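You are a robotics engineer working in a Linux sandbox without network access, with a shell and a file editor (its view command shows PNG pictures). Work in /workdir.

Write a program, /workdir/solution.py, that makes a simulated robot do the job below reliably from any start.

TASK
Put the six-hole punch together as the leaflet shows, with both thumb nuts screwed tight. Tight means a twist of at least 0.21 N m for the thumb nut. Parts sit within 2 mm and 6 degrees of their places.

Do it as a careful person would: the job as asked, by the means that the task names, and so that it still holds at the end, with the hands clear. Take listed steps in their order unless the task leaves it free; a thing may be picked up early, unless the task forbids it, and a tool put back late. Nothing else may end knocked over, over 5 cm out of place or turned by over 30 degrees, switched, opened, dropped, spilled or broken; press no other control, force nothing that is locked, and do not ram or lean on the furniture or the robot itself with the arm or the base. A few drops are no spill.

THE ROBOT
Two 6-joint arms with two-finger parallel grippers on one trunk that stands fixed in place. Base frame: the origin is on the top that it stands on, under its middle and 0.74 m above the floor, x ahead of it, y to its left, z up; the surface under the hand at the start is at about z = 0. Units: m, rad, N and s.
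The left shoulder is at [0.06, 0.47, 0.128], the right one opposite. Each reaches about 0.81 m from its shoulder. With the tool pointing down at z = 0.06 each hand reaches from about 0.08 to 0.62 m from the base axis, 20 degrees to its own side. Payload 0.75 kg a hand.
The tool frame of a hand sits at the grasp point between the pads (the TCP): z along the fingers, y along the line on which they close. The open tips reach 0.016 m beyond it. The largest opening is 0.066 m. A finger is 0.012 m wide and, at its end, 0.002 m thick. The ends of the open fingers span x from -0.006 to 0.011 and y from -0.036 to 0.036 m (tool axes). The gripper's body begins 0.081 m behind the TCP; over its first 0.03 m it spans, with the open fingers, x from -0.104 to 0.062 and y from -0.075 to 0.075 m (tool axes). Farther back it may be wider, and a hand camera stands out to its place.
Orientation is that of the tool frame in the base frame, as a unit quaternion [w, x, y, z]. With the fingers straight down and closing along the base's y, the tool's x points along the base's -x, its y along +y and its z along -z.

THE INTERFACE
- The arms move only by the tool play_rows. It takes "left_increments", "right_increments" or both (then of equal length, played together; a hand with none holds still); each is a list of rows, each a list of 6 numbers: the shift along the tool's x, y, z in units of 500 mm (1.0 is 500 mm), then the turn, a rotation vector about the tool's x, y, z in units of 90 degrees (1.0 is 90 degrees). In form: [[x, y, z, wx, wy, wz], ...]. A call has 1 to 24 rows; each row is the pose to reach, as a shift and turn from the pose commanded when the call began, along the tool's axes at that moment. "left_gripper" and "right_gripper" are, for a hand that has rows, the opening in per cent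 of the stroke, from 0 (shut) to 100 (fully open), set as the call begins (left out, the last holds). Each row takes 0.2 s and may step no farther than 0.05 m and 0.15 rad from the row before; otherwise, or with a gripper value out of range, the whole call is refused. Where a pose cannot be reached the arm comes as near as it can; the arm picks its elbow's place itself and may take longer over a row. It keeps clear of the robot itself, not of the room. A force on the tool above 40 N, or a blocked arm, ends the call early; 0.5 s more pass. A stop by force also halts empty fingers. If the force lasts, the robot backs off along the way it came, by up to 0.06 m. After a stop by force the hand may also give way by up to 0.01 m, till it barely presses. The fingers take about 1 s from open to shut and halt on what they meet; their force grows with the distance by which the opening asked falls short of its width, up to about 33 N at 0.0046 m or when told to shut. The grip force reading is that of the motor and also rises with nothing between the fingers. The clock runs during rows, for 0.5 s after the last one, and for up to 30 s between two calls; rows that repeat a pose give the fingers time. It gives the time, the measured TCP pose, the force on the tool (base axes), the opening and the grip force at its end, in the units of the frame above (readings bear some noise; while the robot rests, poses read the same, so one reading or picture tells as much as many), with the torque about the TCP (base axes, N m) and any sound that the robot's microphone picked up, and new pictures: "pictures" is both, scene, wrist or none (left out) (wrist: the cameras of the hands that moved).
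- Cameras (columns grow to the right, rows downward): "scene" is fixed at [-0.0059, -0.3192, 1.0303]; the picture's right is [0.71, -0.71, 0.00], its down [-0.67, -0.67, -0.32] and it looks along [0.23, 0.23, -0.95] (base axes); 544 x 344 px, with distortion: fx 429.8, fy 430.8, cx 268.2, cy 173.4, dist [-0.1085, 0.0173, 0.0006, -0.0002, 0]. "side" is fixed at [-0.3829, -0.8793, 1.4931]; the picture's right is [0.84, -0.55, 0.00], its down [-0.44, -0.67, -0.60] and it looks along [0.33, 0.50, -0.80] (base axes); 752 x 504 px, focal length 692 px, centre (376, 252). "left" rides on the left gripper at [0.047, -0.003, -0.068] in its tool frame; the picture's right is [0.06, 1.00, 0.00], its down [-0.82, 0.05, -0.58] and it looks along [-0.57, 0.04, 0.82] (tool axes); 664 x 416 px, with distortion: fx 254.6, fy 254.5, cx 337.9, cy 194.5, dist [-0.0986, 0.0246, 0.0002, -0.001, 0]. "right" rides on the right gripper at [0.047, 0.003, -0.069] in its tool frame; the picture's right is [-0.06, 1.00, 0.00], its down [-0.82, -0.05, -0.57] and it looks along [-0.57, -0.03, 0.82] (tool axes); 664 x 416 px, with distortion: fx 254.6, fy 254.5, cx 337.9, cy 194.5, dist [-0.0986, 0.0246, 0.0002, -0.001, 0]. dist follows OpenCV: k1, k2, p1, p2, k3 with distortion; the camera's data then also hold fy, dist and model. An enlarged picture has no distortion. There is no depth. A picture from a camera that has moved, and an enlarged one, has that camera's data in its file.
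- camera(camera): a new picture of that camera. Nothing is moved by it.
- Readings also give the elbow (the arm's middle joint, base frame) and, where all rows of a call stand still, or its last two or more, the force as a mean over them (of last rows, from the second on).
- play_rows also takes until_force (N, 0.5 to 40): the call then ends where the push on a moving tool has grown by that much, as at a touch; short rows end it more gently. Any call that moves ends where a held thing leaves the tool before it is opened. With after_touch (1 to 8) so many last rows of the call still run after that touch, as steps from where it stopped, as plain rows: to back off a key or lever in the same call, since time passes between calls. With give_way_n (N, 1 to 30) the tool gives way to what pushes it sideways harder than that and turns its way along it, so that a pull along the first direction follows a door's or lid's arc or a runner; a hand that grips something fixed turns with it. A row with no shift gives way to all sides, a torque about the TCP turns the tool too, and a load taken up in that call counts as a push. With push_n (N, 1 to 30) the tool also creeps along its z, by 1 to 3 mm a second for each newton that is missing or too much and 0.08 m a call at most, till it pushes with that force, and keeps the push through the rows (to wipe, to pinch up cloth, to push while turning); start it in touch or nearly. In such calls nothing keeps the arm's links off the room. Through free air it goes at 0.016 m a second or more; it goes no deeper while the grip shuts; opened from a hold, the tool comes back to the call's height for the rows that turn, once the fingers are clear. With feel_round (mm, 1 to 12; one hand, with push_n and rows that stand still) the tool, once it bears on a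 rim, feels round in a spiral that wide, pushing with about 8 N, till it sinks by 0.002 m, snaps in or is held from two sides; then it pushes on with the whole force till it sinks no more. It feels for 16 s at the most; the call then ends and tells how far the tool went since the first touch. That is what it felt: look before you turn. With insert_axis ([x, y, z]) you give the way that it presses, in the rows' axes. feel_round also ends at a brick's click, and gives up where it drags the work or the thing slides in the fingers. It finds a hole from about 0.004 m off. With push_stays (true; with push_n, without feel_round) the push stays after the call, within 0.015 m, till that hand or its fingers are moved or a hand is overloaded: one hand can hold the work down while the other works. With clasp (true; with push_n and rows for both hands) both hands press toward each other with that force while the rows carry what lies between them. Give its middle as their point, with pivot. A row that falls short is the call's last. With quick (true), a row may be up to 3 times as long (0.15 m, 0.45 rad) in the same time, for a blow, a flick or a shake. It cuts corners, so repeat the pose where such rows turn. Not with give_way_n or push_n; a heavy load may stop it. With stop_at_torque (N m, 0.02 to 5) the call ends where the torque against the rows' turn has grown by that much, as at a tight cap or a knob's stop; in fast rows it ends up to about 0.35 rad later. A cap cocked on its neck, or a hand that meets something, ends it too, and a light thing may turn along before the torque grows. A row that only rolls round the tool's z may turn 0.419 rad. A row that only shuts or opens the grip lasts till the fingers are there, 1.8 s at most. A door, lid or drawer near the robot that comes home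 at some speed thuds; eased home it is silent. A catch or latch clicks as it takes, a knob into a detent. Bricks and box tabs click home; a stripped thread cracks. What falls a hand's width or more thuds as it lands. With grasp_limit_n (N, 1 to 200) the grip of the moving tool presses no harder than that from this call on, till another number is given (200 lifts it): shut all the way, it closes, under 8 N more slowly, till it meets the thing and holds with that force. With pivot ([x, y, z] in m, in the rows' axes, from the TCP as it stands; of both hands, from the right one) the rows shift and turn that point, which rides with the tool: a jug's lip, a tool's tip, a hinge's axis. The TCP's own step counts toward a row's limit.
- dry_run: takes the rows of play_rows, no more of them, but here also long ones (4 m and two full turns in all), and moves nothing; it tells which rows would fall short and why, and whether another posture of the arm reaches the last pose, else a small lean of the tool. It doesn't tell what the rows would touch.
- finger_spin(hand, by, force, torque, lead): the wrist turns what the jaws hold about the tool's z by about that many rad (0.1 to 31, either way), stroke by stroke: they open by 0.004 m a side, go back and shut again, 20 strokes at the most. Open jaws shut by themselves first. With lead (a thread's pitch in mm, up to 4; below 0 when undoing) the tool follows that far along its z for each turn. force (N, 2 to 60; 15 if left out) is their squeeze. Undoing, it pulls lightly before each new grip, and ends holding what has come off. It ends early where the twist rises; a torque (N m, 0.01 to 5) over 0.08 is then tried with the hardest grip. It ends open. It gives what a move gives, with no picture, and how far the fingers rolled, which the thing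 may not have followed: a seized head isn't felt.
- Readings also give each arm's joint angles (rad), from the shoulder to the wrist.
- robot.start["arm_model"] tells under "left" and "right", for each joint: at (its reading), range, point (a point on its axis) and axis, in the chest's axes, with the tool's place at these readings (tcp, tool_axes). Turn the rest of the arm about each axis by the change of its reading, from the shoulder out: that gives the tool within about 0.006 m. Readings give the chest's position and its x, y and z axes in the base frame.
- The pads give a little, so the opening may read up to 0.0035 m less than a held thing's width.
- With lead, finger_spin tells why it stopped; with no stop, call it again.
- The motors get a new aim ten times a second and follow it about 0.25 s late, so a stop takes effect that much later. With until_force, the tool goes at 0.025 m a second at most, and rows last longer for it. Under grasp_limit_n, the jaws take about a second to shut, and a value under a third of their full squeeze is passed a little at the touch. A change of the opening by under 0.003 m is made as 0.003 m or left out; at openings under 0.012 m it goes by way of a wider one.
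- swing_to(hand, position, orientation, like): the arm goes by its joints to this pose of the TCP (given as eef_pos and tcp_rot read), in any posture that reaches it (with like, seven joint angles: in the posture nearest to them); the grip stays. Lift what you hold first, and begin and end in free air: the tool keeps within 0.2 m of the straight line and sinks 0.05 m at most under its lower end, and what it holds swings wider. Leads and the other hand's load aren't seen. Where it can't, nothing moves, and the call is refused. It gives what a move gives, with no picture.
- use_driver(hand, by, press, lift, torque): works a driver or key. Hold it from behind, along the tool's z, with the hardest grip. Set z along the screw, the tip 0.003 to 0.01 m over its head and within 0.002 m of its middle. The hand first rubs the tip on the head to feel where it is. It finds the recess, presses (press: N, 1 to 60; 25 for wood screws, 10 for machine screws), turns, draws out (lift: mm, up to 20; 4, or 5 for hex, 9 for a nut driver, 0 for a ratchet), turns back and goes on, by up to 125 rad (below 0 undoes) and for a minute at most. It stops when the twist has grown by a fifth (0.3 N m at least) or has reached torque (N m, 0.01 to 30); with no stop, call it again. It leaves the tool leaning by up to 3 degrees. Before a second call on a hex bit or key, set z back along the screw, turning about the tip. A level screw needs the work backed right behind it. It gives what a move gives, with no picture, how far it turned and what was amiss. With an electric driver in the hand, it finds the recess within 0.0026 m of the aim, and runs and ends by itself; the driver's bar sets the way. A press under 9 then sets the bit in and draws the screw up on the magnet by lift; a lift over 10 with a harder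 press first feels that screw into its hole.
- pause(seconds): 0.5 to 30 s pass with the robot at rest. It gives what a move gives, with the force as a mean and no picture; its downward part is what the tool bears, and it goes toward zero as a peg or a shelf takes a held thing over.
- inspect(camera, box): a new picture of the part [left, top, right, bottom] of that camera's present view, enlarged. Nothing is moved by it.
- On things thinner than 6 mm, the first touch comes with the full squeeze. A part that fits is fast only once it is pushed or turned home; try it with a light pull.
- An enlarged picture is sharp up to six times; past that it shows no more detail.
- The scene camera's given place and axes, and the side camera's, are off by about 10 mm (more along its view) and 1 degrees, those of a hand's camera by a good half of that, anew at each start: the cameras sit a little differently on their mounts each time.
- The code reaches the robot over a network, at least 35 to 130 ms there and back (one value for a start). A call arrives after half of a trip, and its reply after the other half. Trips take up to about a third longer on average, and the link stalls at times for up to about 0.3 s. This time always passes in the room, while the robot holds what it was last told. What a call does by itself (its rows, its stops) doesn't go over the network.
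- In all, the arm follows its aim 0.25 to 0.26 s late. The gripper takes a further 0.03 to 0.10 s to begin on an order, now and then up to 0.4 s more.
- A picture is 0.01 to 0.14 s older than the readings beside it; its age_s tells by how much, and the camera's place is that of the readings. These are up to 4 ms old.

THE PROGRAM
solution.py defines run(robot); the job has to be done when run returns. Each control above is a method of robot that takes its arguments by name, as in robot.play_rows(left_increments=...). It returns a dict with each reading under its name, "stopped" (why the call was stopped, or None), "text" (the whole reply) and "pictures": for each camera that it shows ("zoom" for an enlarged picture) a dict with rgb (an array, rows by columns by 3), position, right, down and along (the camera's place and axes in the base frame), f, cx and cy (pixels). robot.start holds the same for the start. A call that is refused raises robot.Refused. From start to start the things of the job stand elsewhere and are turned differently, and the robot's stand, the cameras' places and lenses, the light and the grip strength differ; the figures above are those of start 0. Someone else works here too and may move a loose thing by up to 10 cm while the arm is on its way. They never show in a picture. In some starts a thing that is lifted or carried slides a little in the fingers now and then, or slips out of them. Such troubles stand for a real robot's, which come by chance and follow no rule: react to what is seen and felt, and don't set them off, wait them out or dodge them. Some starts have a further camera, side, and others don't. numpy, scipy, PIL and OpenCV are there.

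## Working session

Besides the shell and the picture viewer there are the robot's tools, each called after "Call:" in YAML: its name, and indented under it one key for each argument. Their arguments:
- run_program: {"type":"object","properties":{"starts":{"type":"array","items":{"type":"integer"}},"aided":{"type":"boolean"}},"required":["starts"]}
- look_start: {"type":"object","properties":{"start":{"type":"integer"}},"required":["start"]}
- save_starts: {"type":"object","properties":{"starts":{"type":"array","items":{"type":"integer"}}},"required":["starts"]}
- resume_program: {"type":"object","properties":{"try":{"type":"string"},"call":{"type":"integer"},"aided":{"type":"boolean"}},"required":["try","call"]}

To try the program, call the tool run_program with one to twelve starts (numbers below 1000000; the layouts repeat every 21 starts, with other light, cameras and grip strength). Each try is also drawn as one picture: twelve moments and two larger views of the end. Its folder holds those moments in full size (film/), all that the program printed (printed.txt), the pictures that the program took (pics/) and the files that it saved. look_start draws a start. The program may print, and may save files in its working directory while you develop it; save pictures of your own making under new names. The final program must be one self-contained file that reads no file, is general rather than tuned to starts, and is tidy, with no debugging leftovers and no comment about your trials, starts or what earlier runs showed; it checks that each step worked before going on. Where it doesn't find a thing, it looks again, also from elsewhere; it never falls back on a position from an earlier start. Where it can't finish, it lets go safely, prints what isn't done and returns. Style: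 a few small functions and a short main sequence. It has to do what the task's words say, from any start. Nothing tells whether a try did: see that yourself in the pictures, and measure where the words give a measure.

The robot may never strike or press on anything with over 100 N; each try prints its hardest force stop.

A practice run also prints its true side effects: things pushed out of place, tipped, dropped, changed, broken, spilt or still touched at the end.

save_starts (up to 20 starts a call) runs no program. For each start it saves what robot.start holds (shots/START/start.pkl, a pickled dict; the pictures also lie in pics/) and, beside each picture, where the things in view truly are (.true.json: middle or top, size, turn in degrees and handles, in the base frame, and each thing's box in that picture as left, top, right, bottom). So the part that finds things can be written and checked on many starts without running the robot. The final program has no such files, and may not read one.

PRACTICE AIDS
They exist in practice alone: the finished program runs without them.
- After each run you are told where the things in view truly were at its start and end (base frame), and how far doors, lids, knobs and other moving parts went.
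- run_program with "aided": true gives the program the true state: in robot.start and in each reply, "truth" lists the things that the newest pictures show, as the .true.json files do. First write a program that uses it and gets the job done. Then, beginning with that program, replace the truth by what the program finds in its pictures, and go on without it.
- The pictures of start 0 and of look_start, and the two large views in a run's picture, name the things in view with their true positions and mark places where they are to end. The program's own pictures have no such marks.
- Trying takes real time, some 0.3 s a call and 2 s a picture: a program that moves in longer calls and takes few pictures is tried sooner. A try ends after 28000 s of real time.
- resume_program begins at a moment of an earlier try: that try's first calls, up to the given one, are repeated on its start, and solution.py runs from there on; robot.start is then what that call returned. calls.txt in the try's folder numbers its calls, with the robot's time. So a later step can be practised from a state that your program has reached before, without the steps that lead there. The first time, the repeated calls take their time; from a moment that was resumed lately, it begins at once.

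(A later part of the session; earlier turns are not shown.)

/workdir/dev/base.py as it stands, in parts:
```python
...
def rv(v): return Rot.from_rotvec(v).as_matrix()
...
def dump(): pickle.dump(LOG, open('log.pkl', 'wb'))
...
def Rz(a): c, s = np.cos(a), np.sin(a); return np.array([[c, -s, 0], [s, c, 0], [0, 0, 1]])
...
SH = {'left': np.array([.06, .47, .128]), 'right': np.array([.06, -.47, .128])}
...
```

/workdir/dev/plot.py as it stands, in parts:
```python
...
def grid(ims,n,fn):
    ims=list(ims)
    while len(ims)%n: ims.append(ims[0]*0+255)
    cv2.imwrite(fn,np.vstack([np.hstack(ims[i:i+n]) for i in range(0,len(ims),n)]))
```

Call:
run_program:
  starts: [14,11,18,35]

```text
start 14: the program ran to its end; ended at 138 s after 192 calls; force stops 0; side effects: none; picture: runs/006_start14/film.png
truly, at the start (base frame, m): punch foot middle [0.206, -0.017, 0.029], turned -90.0 degrees; die plate middle [0.288, 0.0, 0.015], turned -90.0 degrees; guide bar middle [0.346, 0.0, 0.042], turned -90.0 degrees; press bar middle [0.401, 0.0, 0.03], turned -90.0 degrees; punch spring middle [0.344, 0.192, 0.01], turned 119.0 degrees; punch spring middle [0.395, 0.207, 0.01], turned -26.0 degrees; punch spring middle [0.201, 0.367, 0.01], turned 128.0 degrees; punch spring middle [0.017, 0.164, 0.01], turned -92.0 degrees; punch spring middle [0.035, 0.234, 0.01], turned -146.0 degrees; spacer collar middle [0.472, 0.097, 0.004], turned -48.0 degrees; punch pin middle [0.326, -0.167, 0.02], turned -92.0 degrees; punch pin middle [0.303, -0.22, 0.02], turned -106.0 degrees; punch pin middle [0.061, -0.068, 0.02], turned 93.0 degrees; punch pin middle [0.408, -0.172, 0.02], turned -23.0 degrees; punch pin middle [0.332, -0.298, 0.02], turned 151.0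 degrees; punch pin middle [0.103, -0.321, 0.02], turned -98.0 degrees
truly, at the end (base frame, m): punch foot middle [0.206, -0.017, 0.029], turned -90.0 degrees; die plate middle [0.288, 0.0, 0.015], turned -90.0 degrees; guide bar middle [0.346, 0.0, 0.042], turned -90.0 degrees; press bar middle [0.401, 0.0, 0.03], turned -90.0 degrees; punch spring middle [0.344, 0.192, 0.01], turned 119.0 degrees; punch spring middle [0.395, 0.207, 0.01], turned -26.0 degrees; punch spring middle [0.201, 0.367, 0.01], turned 128.0 degrees; punch spring middle [0.017, 0.164, 0.01], turned -92.0 degrees; punch spring middle [0.105, 0.044, 0.01], turned 75.0 degrees; punch spring middle [0.035, 0.234, 0.01], turned -146.0 degrees; spacer collar middle [0.472, 0.097, 0.004], turned -48.0 degrees; punch pin middle [0.326, -0.167, 0.02], turned -92.0 degrees; punch pin middle [0.303, -0.22, 0.02], turned -106.0 degrees; punch pin middle [0.061, -0.068, 0.02], turned 93.0 degrees; punch pin middle [0.408, -0.172, 0.02], turned -23.0 degrees; punch pin middle [0.332, -0.298, 0.02], turned 151.0 degrees
3.142, -2.793]"]
!! None ["left joints allow a turn about the tool's z of: [2.967, -2.967]"]
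!! None ["left joints allow a turn about the tool's z of: [2.793, -3.142]"]
!! None ["left joints allow a turn about the tool's z of: [2.793, -3.142]"]
!! None ["left joints allow a turn about the tool's z of: [2.618, -3.316]"]
!! None ["left joints allow a turn about the tool's z of: [2.618, -3.491]"]
!! None ["left joints allow a turn about the tool's z of: [2.618, -3.491]"]
!! None ["left joints allow a turn about the tool's z of: [1.92, -4.014]"]
!! None ["left joints allow a turn about the tool's z of: [4.014, -1.92]"]
!! None ["left joints allow a turn about the tool's z of: [4.014, -1.92]"]
!! None ["left joints allow a turn about the tool's z of: [4.014, -1.92]"]
!! None ["left joints allow a turn about the tool's z of: [4.014, -1.92]"]
!! None ["left joints allow a turn about the tool's z of: [4.014, -1.92]"]
!! None ["left joints allow a turn about the tool's z of: [4.014, -1.92]"]
!! None ["left joints allow a turn about the tool's z of: [4.014, -1.92]"]
!! None ["left joints allow a turn about the tool's z of: [4.014, -1.92]"]
!! None ["left joints allow a turn about the tool's z of: [4.014, -1.92]"]
!! None ["left joints allow a turn about the tool's z of: [4.014, -1.92]"]
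!! None ["left joints allow a turn about the tool's z of: [4.014, -1.92]"]
!! None ["left joints allow a turn about the tool's z of: [4.014, -1.92]"]
!! None ["left joints allow a turn about the tool's z of: [4.014, -1.92]"]
!! None ["left joints allow a turn about the tool's z of: [4.014, -1.92]"]
!! None ["left joints allow a turn about the tool's z of: [4.014, -1.92]"]
!! None ["left joints allow a turn about the tool's z of: [4.014, -1.92]"]
!! None ["left joints allow a turn about the tool's z of: [4.014, -1.92]"]
!! None ["left joints allow a turn about the tool's z of: [4.014, -1.92]"]
!! None ["left joints allow a turn about the tool's z of: [4.014, -1.92]"]
!! None ["left joints allow a turn about the tool's z of: [4.014, -1.92]"]
!! None ["left joints allow a turn about the tool's z of: [4.014, -1.92]"]
!! None ["left joints allow a turn about the tool's z of: [4.014, -2.094]"]
!! None ["left joints allow a turn about the tool's z of: [4.014, -1.92]"]
!! None ["left joints allow a turn about the tool's z of: [4.189, -1.92]"]
!! None ["left joints allow a turn about the tool's z of: [4.014, -1.92]"]
!! None ["left joints allow a turn about the tool's z of: [2.618, -3.491]"]

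start 11: the program ran to its end; ended at 137 s after 192 calls; force stops 0; side effects: none; picture: runs/006_start11/film.png
truly, at the start (base frame, m): punch foot middle [0.15, 0.0, 0.029], turned -90.0 degrees; die plate middle [0.238, 0.0, 0.015], turned -90.0 degrees; guide bar middle [0.296, 0.0, 0.042], turned -90.0 degrees; press bar middle [0.351, 0.0, 0.03], turned -90.0 degrees; punch spring middle [0.309, 0.183, 0.01], turned -56.0 degrees; punch spring middle [0.115, 0.189, 0.006], turned 170.0 degrees; punch spring middle [0.162, 0.392, 0.01], turned 128.0 degrees; punch spring middle [-0.08, 0.343, 0.01], turned -67.0 degrees; punch spring middle [0.001, 0.11, 0.01], turned -64.0 degrees; spacer collar middle [0.401, 0.143, 0.004], turned -114.0 degrees; punch pin middle [0.058, -0.126, 0.02], turned -172.0 degrees; punch pin middle [0.081, -0.161, 0.02], turned -13.0 degrees; punch pin middle [0.279, -0.173, 0.02], turned -2.0 degrees; punch pin middle [0.338, -0.121, 0.02], turned -48.0 degrees; punch pin middle [0.029, -0.299, 0.02], turned 113.0 degrees; punch pin middle [0.188, -0.372, 0.02], turned 163.0 degrees
truly, at the end (base frame, m): punch foot middle [0.15, 0.0, 0.029], turned -90.0 degrees; die plate middle [0.238, 0.0, 0.015], turned -90.0 degrees; guide bar middle [0.296, 0.0, 0.042], turned -90.0 degrees; press bar middle [0.351, 0.0, 0.03], turned -90.0 degrees; punch spring middle [0.309, 0.183, 0.01], turned -56.0 degrees; punch spring middle [0.115, 0.189, 0.006], turned 170.0 degrees; punch spring middle [0.162, 0.392, 0.01], turned 128.0 degrees; punch spring middle [-0.08, 0.343, 0.01], turned -67.0 degrees; punch spring middle [0.001, 0.11, 0.01], turned -64.0 degrees; spacer collar middle [0.401, 0.143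, 0.004], turned -114.0 degrees; punch pin middle [0.058, -0.126, 0.02], turned -172.0 degrees; punch pin middle [0.081, -0.161, 0.02], turned -13.0 degrees; punch pin middle [0.279, -0.173, 0.02], turned -2.0 degrees; punch pin middle [0.338, -0.121, 0.02], turned -48.0 degrees; punch pin middle [0.029, -0.299, 0.02], turned 113.0 degrees; punch pin middle [0.188, -0.372, 0.02], turned 163.0 degrees
3.142, -2.793]"]
!! None ["left joints allow a turn about the tool's z of: [2.967, -2.967]"]
!! None ["left joints allow a turn about the tool's z of: [2.793, -3.142]"]
!! None ["left joints allow a turn about the tool's z of: [2.793, -3.142]"]
!! None ["left joints allow a turn about the tool's z of: [2.618, -3.316]"]
!! None ["left joints allow a turn about the tool's z of: [2.618, -3.491]"]
!! None ["left joints allow a turn about the tool's z of: [2.618, -3.491]"]
!! None ["left joints allow a turn about the tool's z of: [1.92, -4.014]"]
!! None ["left joints allow a turn about the tool's z of: [4.014, -1.92]"]
!! None ["left joints allow a turn about the tool's z of: [4.014, -1.92]"]
!! None ["left joints allow a turn about the tool's z of: [4.014, -1.92]"]
!! None ["left joints allow a turn about the tool's z of: [4.014, -1.92]"]
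!! None ["left joints allow a turn about the tool's z of: [4.014, -1.92]"]
!! None ["left joints allow a turn about the tool's z of: [4.014, -1.92]"]
!! None ["left joints allow a turn about the tool's z of: [4.014, -1.92]"]
!! None ["left joints allow a turn about the tool's z of: [4.014, -1.92]"]
!! None ["left joints allow a turn about the tool's z of: [4.014, -1.92]"]
!! None ["left joints allow a turn about the tool's z of: [4.014, -1.92]"]
!! None ["left joints allow a turn about the tool's z of: [4.014, -1.92]"]
!! None ["left joints allow a turn about the tool's z of: [4.014, -1.92]"]
!! None ["left joints allow a turn about the tool's z of: [4.014, -1.92]"]
!! None ["left joints allow a turn about the tool's z of: [4.014, -1.92]"]
!! None ["left joints allow a turn about the tool's z of: [4.014, -1.92]"]
!! None ["left joints allow a turn about the tool's z of: [4.014, -1.92]"]
!! None ["left joints allow a turn about the tool's z of: [4.014, -1.92]"]
!! None ["left joints allow a turn about the tool's z of: [4.014, -1.92]"]
!! None ["left joints allow a turn about the tool's z of: [4.014, -1.92]"]
!! None ["left joints allow a turn about the tool's z of: [4.014, -1.92]"]
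!! None ["left joints allow a turn about the tool's z of: [4.014, -1.92]"]
!! None ["left joints allow a turn about the tool's z of: [4.014, -2.094]"]
!! None ["left joints allow a turn about the tool's z of: [4.014, -1.92]"]
!! None ["left joints allow a turn about the tool's z of: [4.189, -1.92]"]
!! None ["left joints allow a turn about the tool's z of: [4.014, -1.92]"]
!! None ["left joints allow a turn about the tool's z of: [2.618, -3.491]"]

start 18: the program ran to its end; ended at 135 s after 192 calls; force stops 0; side effects: none; picture: runs/006_start18/film.png
truly, at the start (base frame, m): punch foot middle [0.201, 0.065, 0.029], turned -89.0 degrees; die plate middle [0.288, 0.05, 0.015], turned -90.0 degrees; guide bar middle [0.346, 0.05, 0.042], turned -90.0 degrees; press bar middle [0.401, 0.05, 0.03], turned -90.0 degrees; punch spring middle [0.08, 0.295, 0.01], turned 176.0 degrees; punch spring middle [0.01, 0.259, 0.01], turned -39.0 degrees; punch spring middle [0.081, 0.349, 0.01], turned -127.0 degrees; punch spring middle [0.106, 0.03, 0.01], turned -81.0 degrees; punch spring middle [0.114, 0.146, 0.01], turned -45.0 degrees; punch spring middle [0.461, 0.179, 0.01], turned 89.0 degrees; spacer collar middle [0.382, 0.282, 0.004], turned -153.0 degrees; punch pin middle [0.071, -0.063, 0.02], turned 44.0 degrees; punch pin middle [0.317, -0.317, 0.02], turned 71.0 degrees; punch pin middle [0.056, -0.275, 0.02], turned -74.0 degrees; punch pin middle [0.364, -0.255, 0.02], turned -176.0 degrees; punch pin middle [0.353, -0.194, 0.02], turned -8.0 degrees
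truly, at the end (base frame, m): punch foot middle [0.201, 0.065, 0.029], turned -89.0 degrees; die plate middle [0.288, 0.05, 0.015], turned -90.0 degrees; guide bar middle [0.346, 0.05, 0.042], turned -90.0 degrees; press bar middle [0.401, 0.05, 0.03], turned -90.0 degrees; punch spring middle [0.08, 0.295, 0.01], turned 176.0 degrees; punch spring middle [0.01, 0.259, 0.01], turned -39.0 degrees; punch spring middle [0.081, 0.349, 0.01], turned -127.0 degrees; punch spring middle [0.106, 0.03, 0.01], turned -81.0 degrees; punch spring middle [0.114, 0.146, 0.01], turned -45.0 degrees; punch spring middle [0.461, 0.179, 0.01], turned 89.0 degrees; spacer collar middle [0.382, 0.282, 0.004], turned -153.0 degrees; punch pin middle [0.071, -0.063, 0.02], turned 44.0 degrees; punch pin middle [0.317, -0.317, 0.02], turned 71.0 degrees; punch pin middle [0.056, -0.275, 0.02], turned -74.0 degrees; punch pin middle [0.364, -0.255, 0.02], turned -176.0 degrees; punch pin middle [0.353, -0.194, 0.02], turned -8.0 degrees
3.142, -2.793]"]
!! None ["left joints allow a turn about the tool's z of: [2.967, -2.967]"]
!! None ["left joints allow a turn about the tool's z of: [2.793, -3.142]"]
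!! None ["left joints allow a turn about the tool's z of: [2.793, -3.142]"]
!! None ["left joints allow a turn about the tool's z of: [2.618, -3.316]"]
!! None ["left joints allow a turn about the tool's z of: [2.618, -3.491]"]
!! None ["left joints allow a turn about the tool's z of: [2.618, -3.491]"]
!! None ["left joints allow a turn about the tool's z of: [1.92, -4.014]"]
!! None ["left joints allow a turn about the tool's z of: [4.014, -1.92]"]
!! None ["left joints allow a turn about the tool's z of: [4.014, -1.92]"]
!! None ["left joints allow a turn about the tool's z of: [4.014, -1.92]"]
!! None ["left joints allow a turn about the tool's z of: [4.014, -1.92]"]
!! None ["left joints allow a turn about the tool's z of: [4.014, -1.92]"]
!! None ["left joints allow a turn about the tool's z of: [4.014, -1.92]"]
!! None ["left joints allow a turn about the tool's z of: [4.014, -1.92]"]
!! None ["left joints allow a turn about the tool's z of: [4.014, -1.92]"]
!! None ["left joints allow a turn about the tool's z of: [4.014, -1.92]"]
!! None ["left joints allow a turn about the tool's z of: [4.014, -1.92]"]
!! None ["left joints allow a turn about the tool's z of: [4.014, -1.92]"]
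!! None ["left joints allow a turn about the tool's z of: [4.014, -1.92]"]
!! None ["left joints allow a turn about the tool's z of: [4.014, -1.92]"]
!! None ["left joints allow a turn about the tool's z of: [4.014, -1.92]"]
!! None ["left joints allow a turn about the tool's z of: [4.014, -1.92]"]
!! None ["left joints allow a turn about the tool's z of: [4.014, -1.92]"]
!! None ["left joints allow a turn about the tool's z of: [4.014, -1.92]"]
!! None ["left joints allow a turn about the tool's z of: [4.014, -1.92]"]
!! None ["left joints allow a turn about the tool's z of: [4.014, -1.92]"]
!! None ["left joints allow a turn about the tool's z of: [4.014, -1.92]"]
!! None ["left joints allow a turn about the tool's z of: [4.014, -1.92]"]
!! None ["left joints allow a turn about the tool's z of: [4.014, -2.094]"]
!! None ["left joints allow a turn about the tool's z of: [4.014, -1.92]"]
!! None ["left joints allow a turn about the tool's z of: [4.189, -1.92]"]
!! None ["left joints allow a turn about the tool's z of: [4.014, -1.92]"]
!! None ["left joints allow a turn about the tool's z of: [2.618, -3.491]"]

start 35: the program ran to its end; ended at 138 s after 192 calls; force stops 0; side effects: none; picture: runs/006_start35/film.png
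truly, at the start (base frame, m): punch foot middle [0.206, -0.017, 0.029], turned -90.0 degrees; die plate middle [0.288, 0.0, 0.015], turned -90.0 degrees; guide bar middle [0.346, 0.0, 0.042], turned -90.0 degrees; press bar middle [0.401, 0.0, 0.03], turned -90.0 degrees; punch spring middle [0.344, 0.192, 0.01], turned 119.0 degrees; punch spring middle [0.395, 0.207, 0.01], turned -26.0 degrees; punch spring middle [0.201, 0.367, 0.01], turned 128.0 degrees; punch spring middle [0.018, 0.164, 0.01], turned -92.0 degrees; punch spring middle [0.105, 0.044, 0.01], turned 75.0 degrees; punch spring middle [0.035, 0.234, 0.01], turned -146.0 degrees; spacer collar middle [0.472, 0.097, 0.004], turned -48.0 degrees; punch pin middle [0.326, -0.167, 0.02], turned -92.0 degrees; punch pin middle [0.303, -0.221, 0.02], turned -106.0 degrees; punch pin middle [0.061, -0.068, 0.02], turned 93.0 degrees; punch pin middle [0.407, -0.172, 0.02], turned -23.0 degrees; punch pin middle [0.332, -0.298, 0.02], turned 151.0 degrees
truly, at the end (base frame, m): punch foot middle [0.206, -0.017, 0.029], turned -90.0 degrees; die plate middle [0.288, 0.0, 0.015], turned -90.0 degrees; guide bar middle [0.346, 0.0, 0.042], turned -90.0 degrees; press bar middle [0.401, 0.0, 0.03], turned -90.0 degrees; punch spring middle [0.344, 0.192, 0.01], turned 119.0 degrees; punch spring middle [0.395, 0.207, 0.01], turned -26.0 degrees; punch spring middle [0.201, 0.367, 0.01], turned 128.0 degrees; punch spring middle [0.018, 0.164, 0.01], turned -92.0 degrees; punch spring middle [0.105, 0.044, 0.01], turned 75.0 degrees; punch spring middle [0.035, 0.234, 0.01], turned -146.0 degrees; spacer collar middle [0.472, 0.097, 0.004], turned -48.0 degrees; punch pin middle [0.326, -0.167, 0.02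], turned -92.0 degrees; punch pin middle [0.303, -0.221, 0.02], turned -106.0 degrees; punch pin middle [0.061, -0.068, 0.02], turned 93.0 degrees; punch pin middle [0.407, -0.172, 0.02], turned -23.0 degrees; punch pin middle [0.332, -0.298, 0.02], turned 151.0 degrees
3.142, -2.793]"]
!! None ["left joints allow a turn about the tool's z of: [2.967, -2.967]"]
!! None ["left joints allow a turn about the tool's z of: [2.793, -3.142]"]
!! None ["left joints allow a turn about the tool's z of: [2.793, -3.142]"]
!! None ["left joints allow a turn about the tool's z of: [2.618, -3.316]"]
!! None ["left joints allow a turn about the tool's z of: [2.618, -3.491]"]
!! None ["left joints allow a turn about the tool's z of: [2.618, -3.491]"]
!! None ["left joints allow a turn about the tool's z of: [1.92, -4.014]"]
!! None ["left joints allow a turn about the tool's z of: [4.014, -1.92]"]
!! None ["left joints allow a turn about the tool's z of: [4.014, -1.92]"]
!! None ["left joints allow a turn about the tool's z of: [4.014, -1.92]"]
!! None ["left joints allow a turn about the tool's z of: [4.014, -1.92]"]
!! None ["left joints allow a turn about the tool's z of: [4.014, -1.92]"]
!! None ["left joints allow a turn about the tool's z of: [4.014, -1.92]"]
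!! None ["left joints allow a turn about the tool's z of: [4.014, -1.92]"]
!! None ["left joints allow a turn about the tool's z of: [4.014, -1.92]"]
!! None ["left joints allow a turn about the tool's z of: [4.014, -1.92]"]
!! None ["left joints allow a turn about the tool's z of: [4.014, -1.92]"]
!! None ["left joints allow a turn about the tool's z of: [4.014, -1.92]"]
!! None ["left joints allow a turn about the tool's z of: [4.014, -1.92]"]
!! None ["left joints allow a turn about the tool's z of: [4.014, -1.92]"]
!! None ["left joints allow a turn about the tool's z of: [4.014, -1.92]"]
!! None ["left joints allow a turn about the tool's z of: [4.014, -1.92]"]
!! None ["left joints allow a turn about the tool's z of: [4.014, -1.92]"]
!! None ["left joints allow a turn about the tool's z of: [4.014, -1.92]"]
!! None ["left joints allow a turn about the tool's z of: [4.014, -1.92]"]
!! None ["left joints allow a turn about the tool's z of: [4.014, -1.92]"]
!! None ["left joints allow a turn about the tool's z of: [4.014, -1.92]"]
!! None ["left joints allow a turn about the tool's z of: [4.014, -1.92]"]
!! None ["left joints allow a turn about the tool's z of: [4.014, -2.094]"]
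!! None ["left joints allow a turn about the tool's z of: [4.014, -1.92]"]
!! None ["left joints allow a turn about the tool's z of: [4.189, -1.92]"]
!! None ["left joints allow a turn about the tool's z of: [4.014, -1.92]"]
!! None ["left joints allow a turn about the tool's z of: [2.618, -3.491]"]
```

```bash
cd /workdir; cat > /tmp/t.py <<'EOF'
exec(open('dev/base.py').read());exec(open('dev/plot.py').read())
L=pickle.load(open('runs/005_start14/log.pkl','rb'))
Z=[]
for l in L:
    if l['tag'] in('grip100','grip60','grip45','grip25'):
        print(l['tag'],l['w'])
        im=(255*(l['pic']['rgb'][:,:,::-1]/255.)**.6).astype(np.uint8)
        Z.append(cv2.resize(im,None,fx=1.2,fy=1.2,interpolation=cv2.INTER_CUBIC))
L=pickle.load(open('runs/006_start14/log.pkl','rb'))
for l in L:
    if l['tag'] in('gripz100','gripz35') and l['side']=='left':
        print(l['tag'],l['w'],l['pic']['f'],l['pic']['cx'],l['pic']['cy'])
        im=(255*(l['pic']['rgb'][:,:,::-1]/255.)**.6).astype(np.uint8)
        Z.append(cv2.resize(im,Z[0].shape[1::-1],interpolation=cv2.INTER_CUBIC))
grid(Z,2,'v/a.png')
EOF
python3 /tmp/t.py
```

```text
grip100 0.066
grip60 0.04
grip45 0.03
grip25 0.0159
gripz35 0.023 575.2 325.8 272.6
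gripz100 0.0655 575.2 325.8 272.6
```

View /workdir/v/a.png

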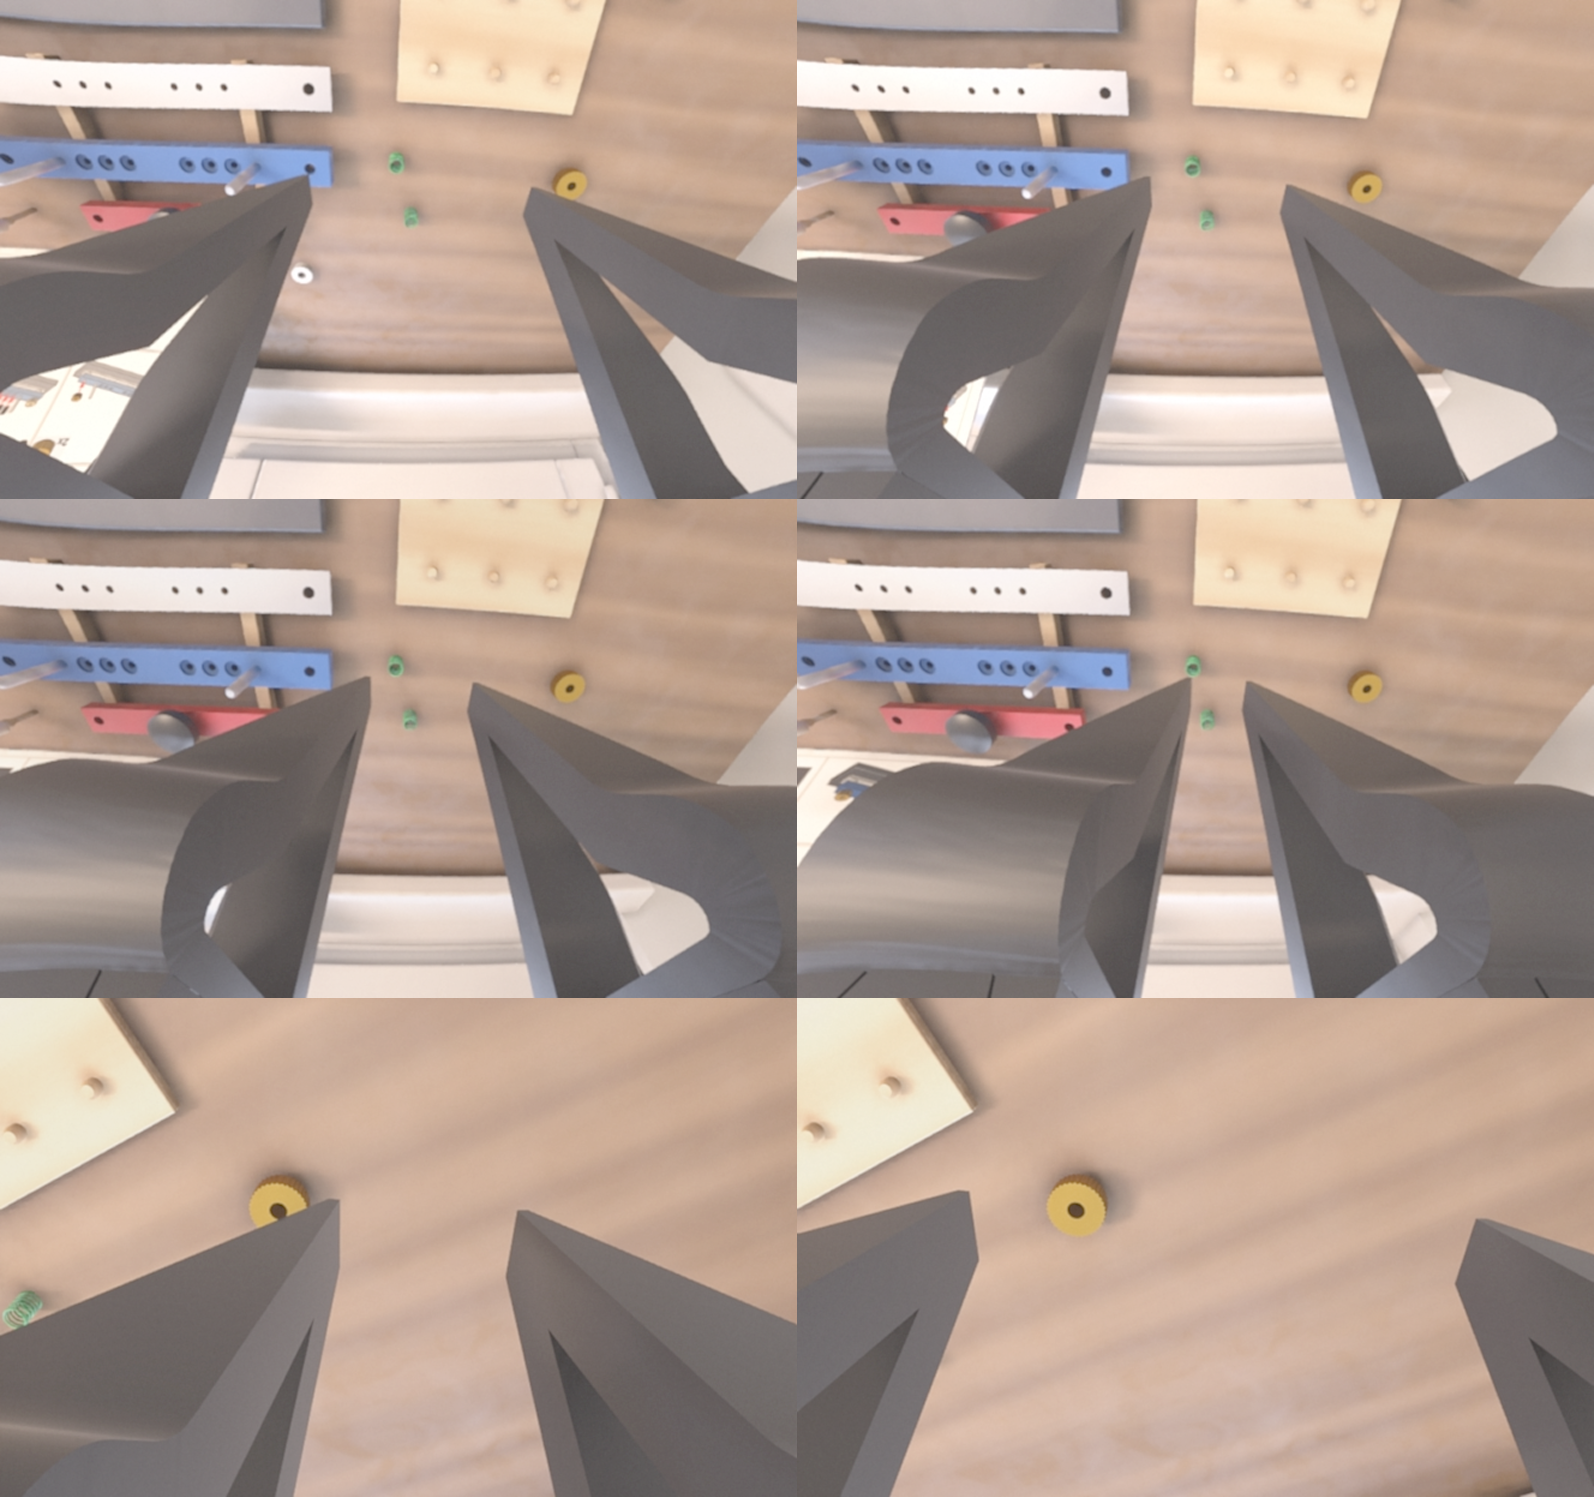

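```bash
cd /workdir; cat > dev/vis0.py <<'EOF'
COOL, LIGHT, RED = np.array([-1., 0, 1]), np.array([.33, .33, .33]), np.array([1., -1, 0])
def T4(R=np.eye(3), p=(0, 0, 0)):
    T = np.eye(4); T[:3, :3] = R; T[:3, 3] = p; return T
def tw(v): return T4(rv(v[3:]), v[:3])
def app(T, X): return X @ T[:3, :3].T + T[:3, 3]
inv = np.linalg.inv
def camT(pic): return T4(np.array([pic['right'], pic['down'], pic['along']]).T, pic['position'])
def pix(pic, Xc):
    z = np.maximum(Xc[..., 2], .005); x, y = Xc[..., 0] / z, Xc[..., 1] / z
    if 'dist' in pic:
        k = pic['dist']; r2 = np.minimum(x * x + y * y, 5); s = 1 + k[0] * r2 + k[1] * r2 * r2
        x, y = x * s + 2 * k[2] * x * y + k[3] * (r2 + 2 * x * x), y * s + 2 * k[3] * x * y + k[2] * (r2 + 2 * y * y)
    return np.stack([pic['cx'] + pic['f'] * x, pic['cy'] + pic.get('fy', pic['f']) * y], -1) - .5
def seg(a, b, c, n):
    a, b = np.array(a, float), np.array(b, float); t = (np.arange(n)[:, None] + .5) / n
    return np.c_[a + (b - a) * t, np.tile((b - a) / np.linalg.norm(b - a), (n, 1)), np.tile(c, (n, 1))]
def circ(x, y, z, r, c, n=16):
    a = np.arange(n) * 2 * np.pi / n
    return np.c_[x + r * np.cos(a), y + r * np.sin(a), np.full(n, z), -np.sin(a), np.cos(a), 0 * a, np.tile(c, (n, 1))]
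def rect(L, W, z, c, nl=40, nw=8):
    P = [(-L / 2, -W / 2, z), (L / 2, -W / 2, z), (L / 2, W / 2, z), (-L / 2, W / 2, z)]
    return np.vstack([seg(P[i], P[(i + 1) % 4], c, nw if i % 2 else nl) for i in range(4)])
def logim(pic, s=.7):
    return np.log(cv2.GaussianBlur(pic['rgb'].astype(np.float32), (0, 0), s) + 25)
def normals(pic, Xc, Tc):
    uv = pix(pic, Xc); t = pix(pic, Xc + Tc * 1e-4) - uv; t /= np.linalg.norm(t, axis=1)[:, None] + 1e-12
    return uv, np.c_[-t[:, 1], t[:, 0]]
def search(im, uv, n, C, reach, floor=.02):
    s = np.arange(-reach - 1, reach + 1.01, .5); t = np.c_[n[:, 1], -n[:, 0]]; P = 0
    for k in (-1, 0, 1):
        g = (uv[:, None] + n[:, None] * s[:, None] + t[:, None] * k * .8).astype(np.float32)
        P = P + cv2.remap(im, g[..., 0], g[..., 1], cv2.INTER_LINEAR, borderMode=cv2.BORDER_REPLICATE) / 3
    P = np.einsum('nsc,nc->ns', P, C); G = P[:, :-2] - P[:, 2:]; s = s[1:-1]
    peak = (G[:, 1:-1] >= G[:, :-2]) & (G[:, 1:-1] > G[:, 2:])
    k = np.argmax(np.where(peak, G[:, 1:-1], 0) * np.exp(-.5 * (s[1:-1] / reach) ** 2), 1) + 1; i = np.arange(len(k))
    a, b, c = G[i, k - 1], G[i, k], G[i, k + 1]
    return s[k] + .25 * np.clip((a - c) / (a - 2 * b + c - 1e-9), -1, 1), np.where(peak[i, k - 1] & (b > floor), b, 0)
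def coarse(im, uv, n, C, J, cov, rng, rounds=(5, 3.5, 2.5, 1.5), M=1500):
    mean = np.zeros(len(cov)); H, W = im.shape[:2]; cs, idx = np.unique(C, axis=0, return_inverse=True); idx = idx.ravel()
    for s in rounds:
        b = cv2.GaussianBlur(im, (0, 0), s) @ cs.T.astype(np.float32); gy, gx = np.gradient(b, axis=(0, 1))
        th = rng.multivariate_normal(mean, cov, M); P = np.rint(uv + np.einsum('nkp,mp->mnk', J, th)).astype(int)
        u, v = P[..., 0].clip(0, W - 1), P[..., 1].clip(0, H - 1)
        sc = np.tanh(-(gx[v, u, idx] * n[:, 0] + gy[v, u, idx] * n[:, 1]) * s * 12).mean(1)
        top = th[np.argsort(-sc)[:25]]; mean = top[:8].mean(0); cov = np.cov(top.T) * 1.2 + cov * .02
    return mean, sc.max()
EOF
cat > dev/fing.py <<'EOF'
exec(open('dev/base.py').read());exec(open('dev/plot.py').read());exec(open('dev/vis0.py').read())
def mount0(side):
    s=1 if side=='right' else -1
    al=np.array([-.5747,-.0349*s,.8176]);r=np.array([-.0605*s,.9982,0]);r-=al*(r@al)/(al@al);al/=np.linalg.norm(al);r/=np.linalg.norm(r)
    return T4(np.array([r,np.cross(al,r),al]).T,[.047,.0028*s,-.0682])
def fmodel(g,w):
    out=[]
    for s in(1,-1):
        A=np.array([g[0],0,g[1]]);B=np.array([g[2],0,g[3]]);Cc=np.array([g[4],g[9],-.02]);O=np.array([g[5],g[6],g[7]]);D=np.array([g[8],g[10],-.012])
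        m=lambda P:P*[1,s,1]+[0,s*w/2,0]
        for a,b,n in((A+(B-A)*.1,B+(A-B)*.1,12),(B+(Cc-B)*.04,Cc,30),(D,O+(D-O)*.05,30)):
            out.append(seg(m(a),m(b),-LIGHT,n) if s<0 else seg(m(b),m(a),-LIGHT,n))
    return np.vstack(out)
if __name__=='__main__':
    g=np.array([.006,.016,-.004,.016,-.012,.006,.002,.016,.014,0,.018])
    rng=np.random.default_rng(0);ims=[]
    for st in (14,11,18,35):
      for l in pickle.load(open(f'runs/006_start{st}/log.pkl','rb')):
        if l['tag']=='gripz100':
            pic=l['pic'];E=fmodel(g,l['w']);Ti=inv(mount0(l['side']));uv,n=normals(pic,app(Ti,E[:,:3]),E[:,3:6]@Ti[:3,:3].T)
            im=pic['rgb'][:,:,::-1].copy()
            for a,b in zip(uv,n): cv2.line(im,tuple(a.astype(int)),tuple((a+b*6).astype(int)),(0,255,0))
            ims.append(cv2.resize(im,None,fx=.6,fy=.6,interpolation=cv2.INTER_AREA))
    grid(ims,4,'v/a.png')
EOF
python3 dev/fing.py
```

```text
(no output)
```

View /workdir/v/a.png

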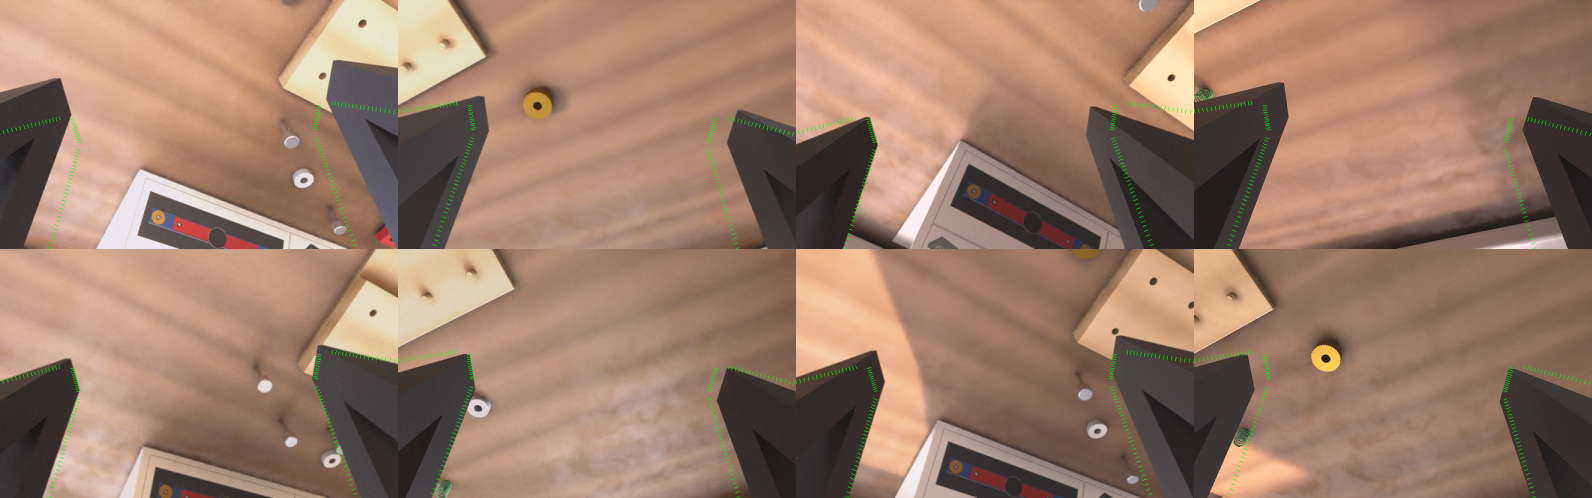

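```bash
cd /workdir; sed -i 's/if s<0 else seg/if s>0 else seg/' dev/fing.py; cat > /tmp/t.py <<'EOF'
__name__='x'
exec(open('dev/fing.py').read())
from scipy.optimize import least_squares
g0=np.array([.006,.016,-.004,.016,-.012,.006,.002,.016,.014,0,.018])
rng=np.random.default_rng(0);sets=[]
for st in (14,11,18,35):
  L=pickle.load(open(f'runs/006_start{st}/log.pkl','rb'))
  for side in SH: sets.append([l for l in L if l['tag'].startswith('gripz') and l['side']==side])
def prj(l,g,m):
    E=fmodel(g,l['w']);Ti=inv(mount0(l['side'])@tw(m));return normals(l['pic'],app(Ti,E[:,:3]),E[:,3:6]@Ti[:3,:3].T)+(E[:,6:],)
sig=np.r_[[.004]*3,[.007]*3]
M=[]
for S in sets:
    l=S[-1];l['im']=logim(l['pic']);uv,n,C=prj(l,g0,np.zeros(6))
    J=np.stack([(prj(l,g0,np.eye(6)[k]*1e-5)[0]-uv)/1e-5 for k in range(6)],-1)
    ok=(uv>20).all(1)&(uv<[640,400]).all(1)
    m,sc=coarse(l['im'],uv[ok],n[ok],C[ok],J[ok],np.diag(sig**2),rng,rounds=(12,8,5,3,2));M.append(m)
    for l in S:l['im']=logim(l['pic'])
x=np.r_[g0,np.ravel(M)]
for reach in (20,12,6,3,2):
    obs=[]
    for i,S in enumerate(sets):
        for l in S:
            uv,n,C=prj(l,x[:11],x[11+6*i:17+6*i]);d,s=search(l['im'],uv,n,C,reach);ok=(s>.03)&(uv>3).all(1)&(uv<[660,410]).all(1)
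            obs.append((i,l,ok,uv+n*d[:,None],n))
    def res(x):
        r=[np.sum((prj(l,x[:11],x[11+6*i:17+6*i])[0]-t)*n,1)[ok] for i,l,ok,t,n in obs]
        return np.r_[np.concatenate(r),(x[11:].reshape(-1,6)/sig).ravel()*1.5,(x[:11]-g0)/.003]
    o=least_squares(res,x,loss='soft_l1',f_scale=1,x_scale=1e-3,max_nfev=12);x=o.x
    print(reach,np.median(np.abs(o.fun)),x[:11]*1000)
print(x[11:].reshape(-1,6)*1000)
for i,l,ok,t,n in obs[:9]:
    r=np.sum((prj(l,x[:11],x[11+6*i:17+6*i])[0]-t)*n,1);r[~ok]=np.nan;print(l['w'],[round(float(np.nanmean(a)),2) for a in np.split(r,np.cumsum([12,30,30,12,30]))])
pickle.dump(x,open('dev/fingfit.pkl','wb'))
EOF
python3 /tmp/t.py
```

```text
20 0.4404937894491858 [  5.8736  17.2708  -3.0392  17.6015 -16.3785   7.5168   0.7215  15.419   11.0779   3.0539  16.0174]
12 0.25903885041544816 [  6.3163  17.1951  -2.7872  17.5091 -16.953    7.1309   0.7927  18.3315  12.12     3.6104  15.0217]
6 0.17200227850991068 [  1.5749  14.9128  -0.7688  14.9294 -13.236    4.3834 -10.0324  39.9777  14.4966   3.4575  13.9238]
3 0.17411639643008314 [  6.4533  15.5489  -1.833   15.5581 -14.4415   8.5003   2.7016  13.3091  13.6081   3.5108  14.2234]
2 0.18299860215638333 [  6.1399  15.0918  -1.6257  15.1302 -14.0766   7.4474  -0.2328  19.4897  13.6929   3.4679  14.0644]
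[[ -4.8977  -0.5477   1.5329   3.1884   3.6284   3.1171]
 [ -0.4843   5.8879   7.0272  -5.9857   1.3056   5.155 ]
 [ -5.1465   2.3501  -1.0731  -8.5008   0.8648   0.218 ]
 [  3.4334  -1.6309 -12.8253  -5.8115   1.1158  -6.8939]
 [ -2.3093  -2.5695   2.1499   7.8664  10.0036   3.304 ]
 [  0.2307   0.4415  -1.3296   7.9989   1.7605  -3.0968]
 [  2.4382  -3.0308   3.5359   6.0644   2.9633   3.4323]
 [ -1.595    1.9261  -3.7596  -5.8721   2.1688   5.0094]]
0.04 [-0.2, 0.04, 0.02, 0.03, -0.07, -0.14]
0.023 [-0.29, -0.06, 0.36, -0.14, -0.19, -0.02]
0.0655 [0.04, 0.19, -0.23, 0.14, -0.05, -0.11]
0.04 [-0.0, -0.2, -0.13, -0.09, -0.07, 0.02]
0.023 [-0.08, -0.2, -0.23, -0.45, -0.18, 0.34]
0.0658 [0.37, -0.25, -0.13, 0.3, 0.2, -0.18]
0.04 [0.0, -0.02, 0.04, 0.13, -0.08, -0.12]
0.0229 [0.06, 0.14, 0.26, 0.3, 0.12, -0.1]
0.0661 [0.12, -0.01, -0.17, 0.13, -0.27, -0.12]
```

```bash
cd /workdir; cat > dev/scenefit.py <<'EOF'
__name__='x'
exec(open('dev/fing.py').read())
import json,sys
D0=dict(Hf=.012,Ls=.14,Ws=.008,Sx=.128,rd=.00475,h1=.0255,h2=.0445,h3=.0635,rp=.003,Hg=.014,rg=.00475,pd=.002,rgp=.00325,Px=.083,Hp=.012,Wp=.026,rr=.00475,Wf=.086,Lf=.31,Wd=.03,Wg=.03,rs=.003)
K=list(D0)
def models(d):
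    H=[s*d[k] for s in(1,-1) for k in('h1','h2','h3')]
    foot=np.vstack([rect(d['Lf'],d['Wf'],d['Hf'],COOL,40,14),rect(d['Ls'],d['Ws'],d['Hf'],-LIGHT,20,2)])
    die=np.vstack([rect(.284,d['Wd'],.006,COOL*.5+LIGHT*.5,30,5)]+[circ(s*d['Sx'],0,.006,d['rd'],-LIGHT,12) for s in(1,-1)]+[circ(h,0,.006,d['rp'],-LIGHT,8) for h in H])
    guide=np.vstack([circ(s*d['Sx'],0,d['Hg'],d['rg'],-LIGHT,12) for s in(1,-1)]+[circ(h,0,d['Hg']-d['pd'],d['rgp'],-LIGHT,8) for h in H]+[rect(.284,d['Wg'],d['Hg'],LIGHT*.5+COOL*.5,30,5)])
    press=np.vstack([circ(s*d['Px'],0,d['Hp'],d['rr'],-LIGHT,12) for s in(1,-1)]+[rect(.19,d['Wp'],d['Hp'],LIGHT*.7+RED*.3,24,5)])
    return [foot,die,guide,press]
Z0=[0,.012,.012,.012]
def world(d,P):
    out=[]
    for m,p,z in zip(models(d),P,Z0):
        T=T4(Rz(p[2]),[p[0],p[1],z]);out.append(np.c_[app(T,m[:,:3]),m[:,3:6]@T[:3,:3].T,m[:,6:]])
    return np.vstack(out)
def fmask(l):
    im=l['pic']['rgb'].astype(float).max(2);m=np.zeros(im.shape,np.uint8)
    for s in(1,-1):
        P=np.array([[.008,-.002,.018],[-.004,-.002,.018],[-.02,-.002,-.03],[-.02,0,-.06],[.03,.03,-.055],[.02,.05,-.035],[.014,.02,-.012]])*[1,s,1]+[0,s*l['w']/2,0]
        cv2.fillPoly(m,[pix(l['pic'],app(inv(l['mount']),P)).astype(np.int32)],1)
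    return cv2.dilate(m,np.ones((9,9)))
if 1:
    st=int(sys.argv[1]);rng=np.random.default_rng(0)
    L=[l for l in pickle.load(open(f'runs/006_start{st}/log.pkl','rb')) if l['tag'][:4] in('view','lash')]
    fx=pickle.load(open('dev/fingfit.pkl','rb'))[11:].reshape(4,2,6)[(14,11,18,35).index(st)]
    th={t['name']:t for t in json.load(open(f'shots/{st%21}/pics/000_side.true.json'))['things']}
    P=np.array([[*th[n]['centre'][:2],np.radians(th[n]['yaw'])] for n in('punch foot','die plate','guide bar','press bar')]);P0=P.copy()
    d=dict(D0);E=world(d,P)
    def prj(l,E,T): Ti=inv(T);return normals(l['pic'],app(Ti,E[:,:3]),E[:,3:6]@Ti[:3,:3].T)
    def jc(l,E,T):
        uv=prj(l,E,T)[0];return np.stack([(prj(l,E,T@tw(np.eye(6)[k]*1e-6))[0]-uv)/1e-6 for k in range(6)],-1)
    def vis(l,uv):
        ok=(uv>4).all(1)&(uv<[659,411]).all(1);u=uv.astype(int).clip(0,[663,415]);return ok&(l['mask'][u[:,1],u[:,0]]==0)
    for l in L:
        l['mount']=mount0(l['side'])@tw(fx[list(SH).index(l['side'])]);l['im']=logim(l['pic']);l['mask']=fmask(l)
        l['T']=camT(l['pic'])@inv(mount0(l['side']))@l['mount']
        for cov,rounds in((np.diag(np.r_[[.006]*3,[.04]*3]**2),(8,5,3.5,2.5)),(np.diag(np.r_[[.003]*3,[.015]*3]**2),(3,2,1.5))):
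            uv,n=prj(l,E,l['T']);ok=vis(l,uv);m,sc=coarse(l['im'],uv[ok],n[ok],E[ok,6:],jc(l,E,l['T'])[ok],cov,rng,rounds,M=1200);l['T']=l['T']@tw(m)
        l['sc']=sc
    for it,reach in enumerate((6,4,3,3,2,2,1.5,1.5)):
        E=world(d,P);Es=[world({**d,k:d[k]+1e-6},P) for k in K]+[world(d,P+np.eye(12)[k].reshape(4,3)*1e-6) for k in range(12)]
        ng=len(Es);Hs=np.diag(np.r_[[1/.003**2]*len(K),[1/.0003**2,1/.0003**2,1/.004**2]*4]);bs=Hs@np.r_[[D0[k]-d[k] for k in K],(P0-P).ravel()];loc=[]
        for l in L:
            uv,n=prj(l,E,l['T']);r,s=search(l['im'],uv,n,E[:,6:],reach);ok=vis(l,uv)&(s>.02)
            w=ok/(1+(r/(reach/4))**2)**2/.5**2
            A=np.einsum('nk,nkp->np',n,jc(l,E,l['T']));B=np.stack([np.sum((prj(l,e,l['T'])[0]-uv)*n,1)/1e-6 for e in Es],1)
            if it<2:B*=0
            Hi=inv(A.T@(A*w[:,None])+np.eye(6)*1e3);AB=A.T@(B*w[:,None]);a=A.T@(w*r)
            Hs+=B.T@(B*w[:,None])-AB.T@Hi@AB;bs+=B.T@(w*r)-AB.T@Hi@a;loc.append((Hi,AB,a));l['cov']=Hi;l['fit']=(ok.sum(),(np.abs(r[ok])<.7).mean());l['r']=np.where(ok,r,np.nan)
        x=np.linalg.solve(Hs,bs)
        for l,(Hi,AB,a) in zip(L,loc): l['T']=l['T']@tw(Hi@(a-AB@x))
        for k,v in zip(K,x): d[k]+=v
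        P=P+x[len(K):].reshape(4,3)
    print({k:round(float(v)*1000,2) for k,v in d.items()});print((P-P0).ravel()*1000);print(np.round([l['fit'][1] for l in L],2))
    E=world(d,P);ims=[]
    for l in L[::12]:
        im=l['pic']['rgb'][:,:,::-1].copy();im[l['mask']>0]//=2;uv,n=prj(l,E,l['T'])
        for a,r in zip(uv,l['r']):
            if np.isfinite(r): cv2.circle(im,tuple(np.rint(a).astype(int)),1,(0,255,0) if abs(r)<.7 else (0,0,255),-1)
        ims.append(im)
    grid(ims,2,f'v/fit{st}.png')
    pickle.dump([{k:(v if k!='pic' else camT(v)) for k,v in l.items() if k not in('im','mask')} for l in L],open(f'dev/poses{st}.pkl','wb'))
EOF
export OMP_NUM_THREADS=1 OPENBLAS_NUM_THREADS=1; time (python3 dev/scenefit.py 14 > /tmp/o1 & python3 dev/scenefit.py 11 > /tmp/o2; wait); cat /tmp/o1 /tmp/o2
```

```text
{'Hf': 16.97, 'Ls': 144.48, 'Ws': 8.75, 'Sx': 125.68, 'rd': 3.59, 'h1': 25.44, 'h2': 44.4, 'h3': 63.36, 'rp': 1.95, 'Hg': 12.58, 'rg': 3.74, 'pd': 3.15, 'rgp': 2.42, 'Px': 82.79, 'Hp': 9.16, 'Wp': 25.95, 'rr': 3.78, 'Wf': 86.09, 'Lf': 308.91, 'Wd': 30.96, 'Wg': 30.3, 'rs': 3.0}
[ 0.308   0.1729  4.9472 -0.1619 -0.0343  0.0381 -0.005  -0.0737 -0.4481 -0.1426 -0.0649 -0.9197]
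[0.91 0.9  0.89 0.99 0.96 0.99 0.98 0.97 0.92 1.   0.99 0.94 0.97 0.91 0.92 0.91 0.88 0.93 0.98 0.96 0.92 0.89 0.88 0.93 0.95 0.96 0.96 0.97 0.96 0.96 0.95 0.97 0.95
 0.97 0.97 0.96 0.9  0.89 0.99 0.94 0.99 1.   0.9  0.98 0.89 0.98 0.97 0.85 0.98 0.98 0.98 0.98 0.96 0.97 0.88 0.88 0.88 0.94 0.88 0.86 0.98 0.99 0.98 0.99 0.97 0.99
 0.98 0.99 0.99 0.98 0.99 0.97]
{'Hf': 15.0, 'Ls': 145.04, 'Ws': 7.26, 'Sx': 125.89, 'rd': 3.83, 'h1': 25.47, 'h2': 44.44, 'h3': 63.41, 'rp': 2.1, 'Hg': 13.87, 'rg': 3.96, 'pd': 2.88, 'rgp': 2.46, 'Px': 83.0, 'Hp': 11.51, 'Wp': 26.44, 'rr': 4.0, 'Wf': 86.26, 'Lf': 308.72, 'Wd': 30.96, 'Wg': 30.87, 'rs': 3.0}
[ 0.2603 -0.0427  0.834  -0.1573  0.0387  0.1251 -0.0977  0.0249 -0.2441 -0.0046 -0.021  -1.1232]
[0.8  0.87 0.79 0.9  0.91 0.93 0.94 0.85 0.93 0.84 0.86 0.98 0.98 0.98 0.94 0.95 0.88 0.85 0.95 0.86 0.88 0.84 0.97 0.85 0.98 0.98 0.99 0.97 0.98 0.99 0.99 0.98 0.99
 0.98 0.97 0.98 0.95 0.91 0.92 0.89 0.9  0.98 0.94 0.93 0.88 0.98 0.99 0.87 0.93 0.99 0.97 0.92 0.98 0.95 0.92 0.82 0.91 0.9  0.89 0.9  0.89 0.92 0.93 0.85 0.86 0.84
 0.84 0.84 0.85 0.85 0.87 0.86]
real	0m13.471s
user	0m23.596s
sys	0m2.512s
```

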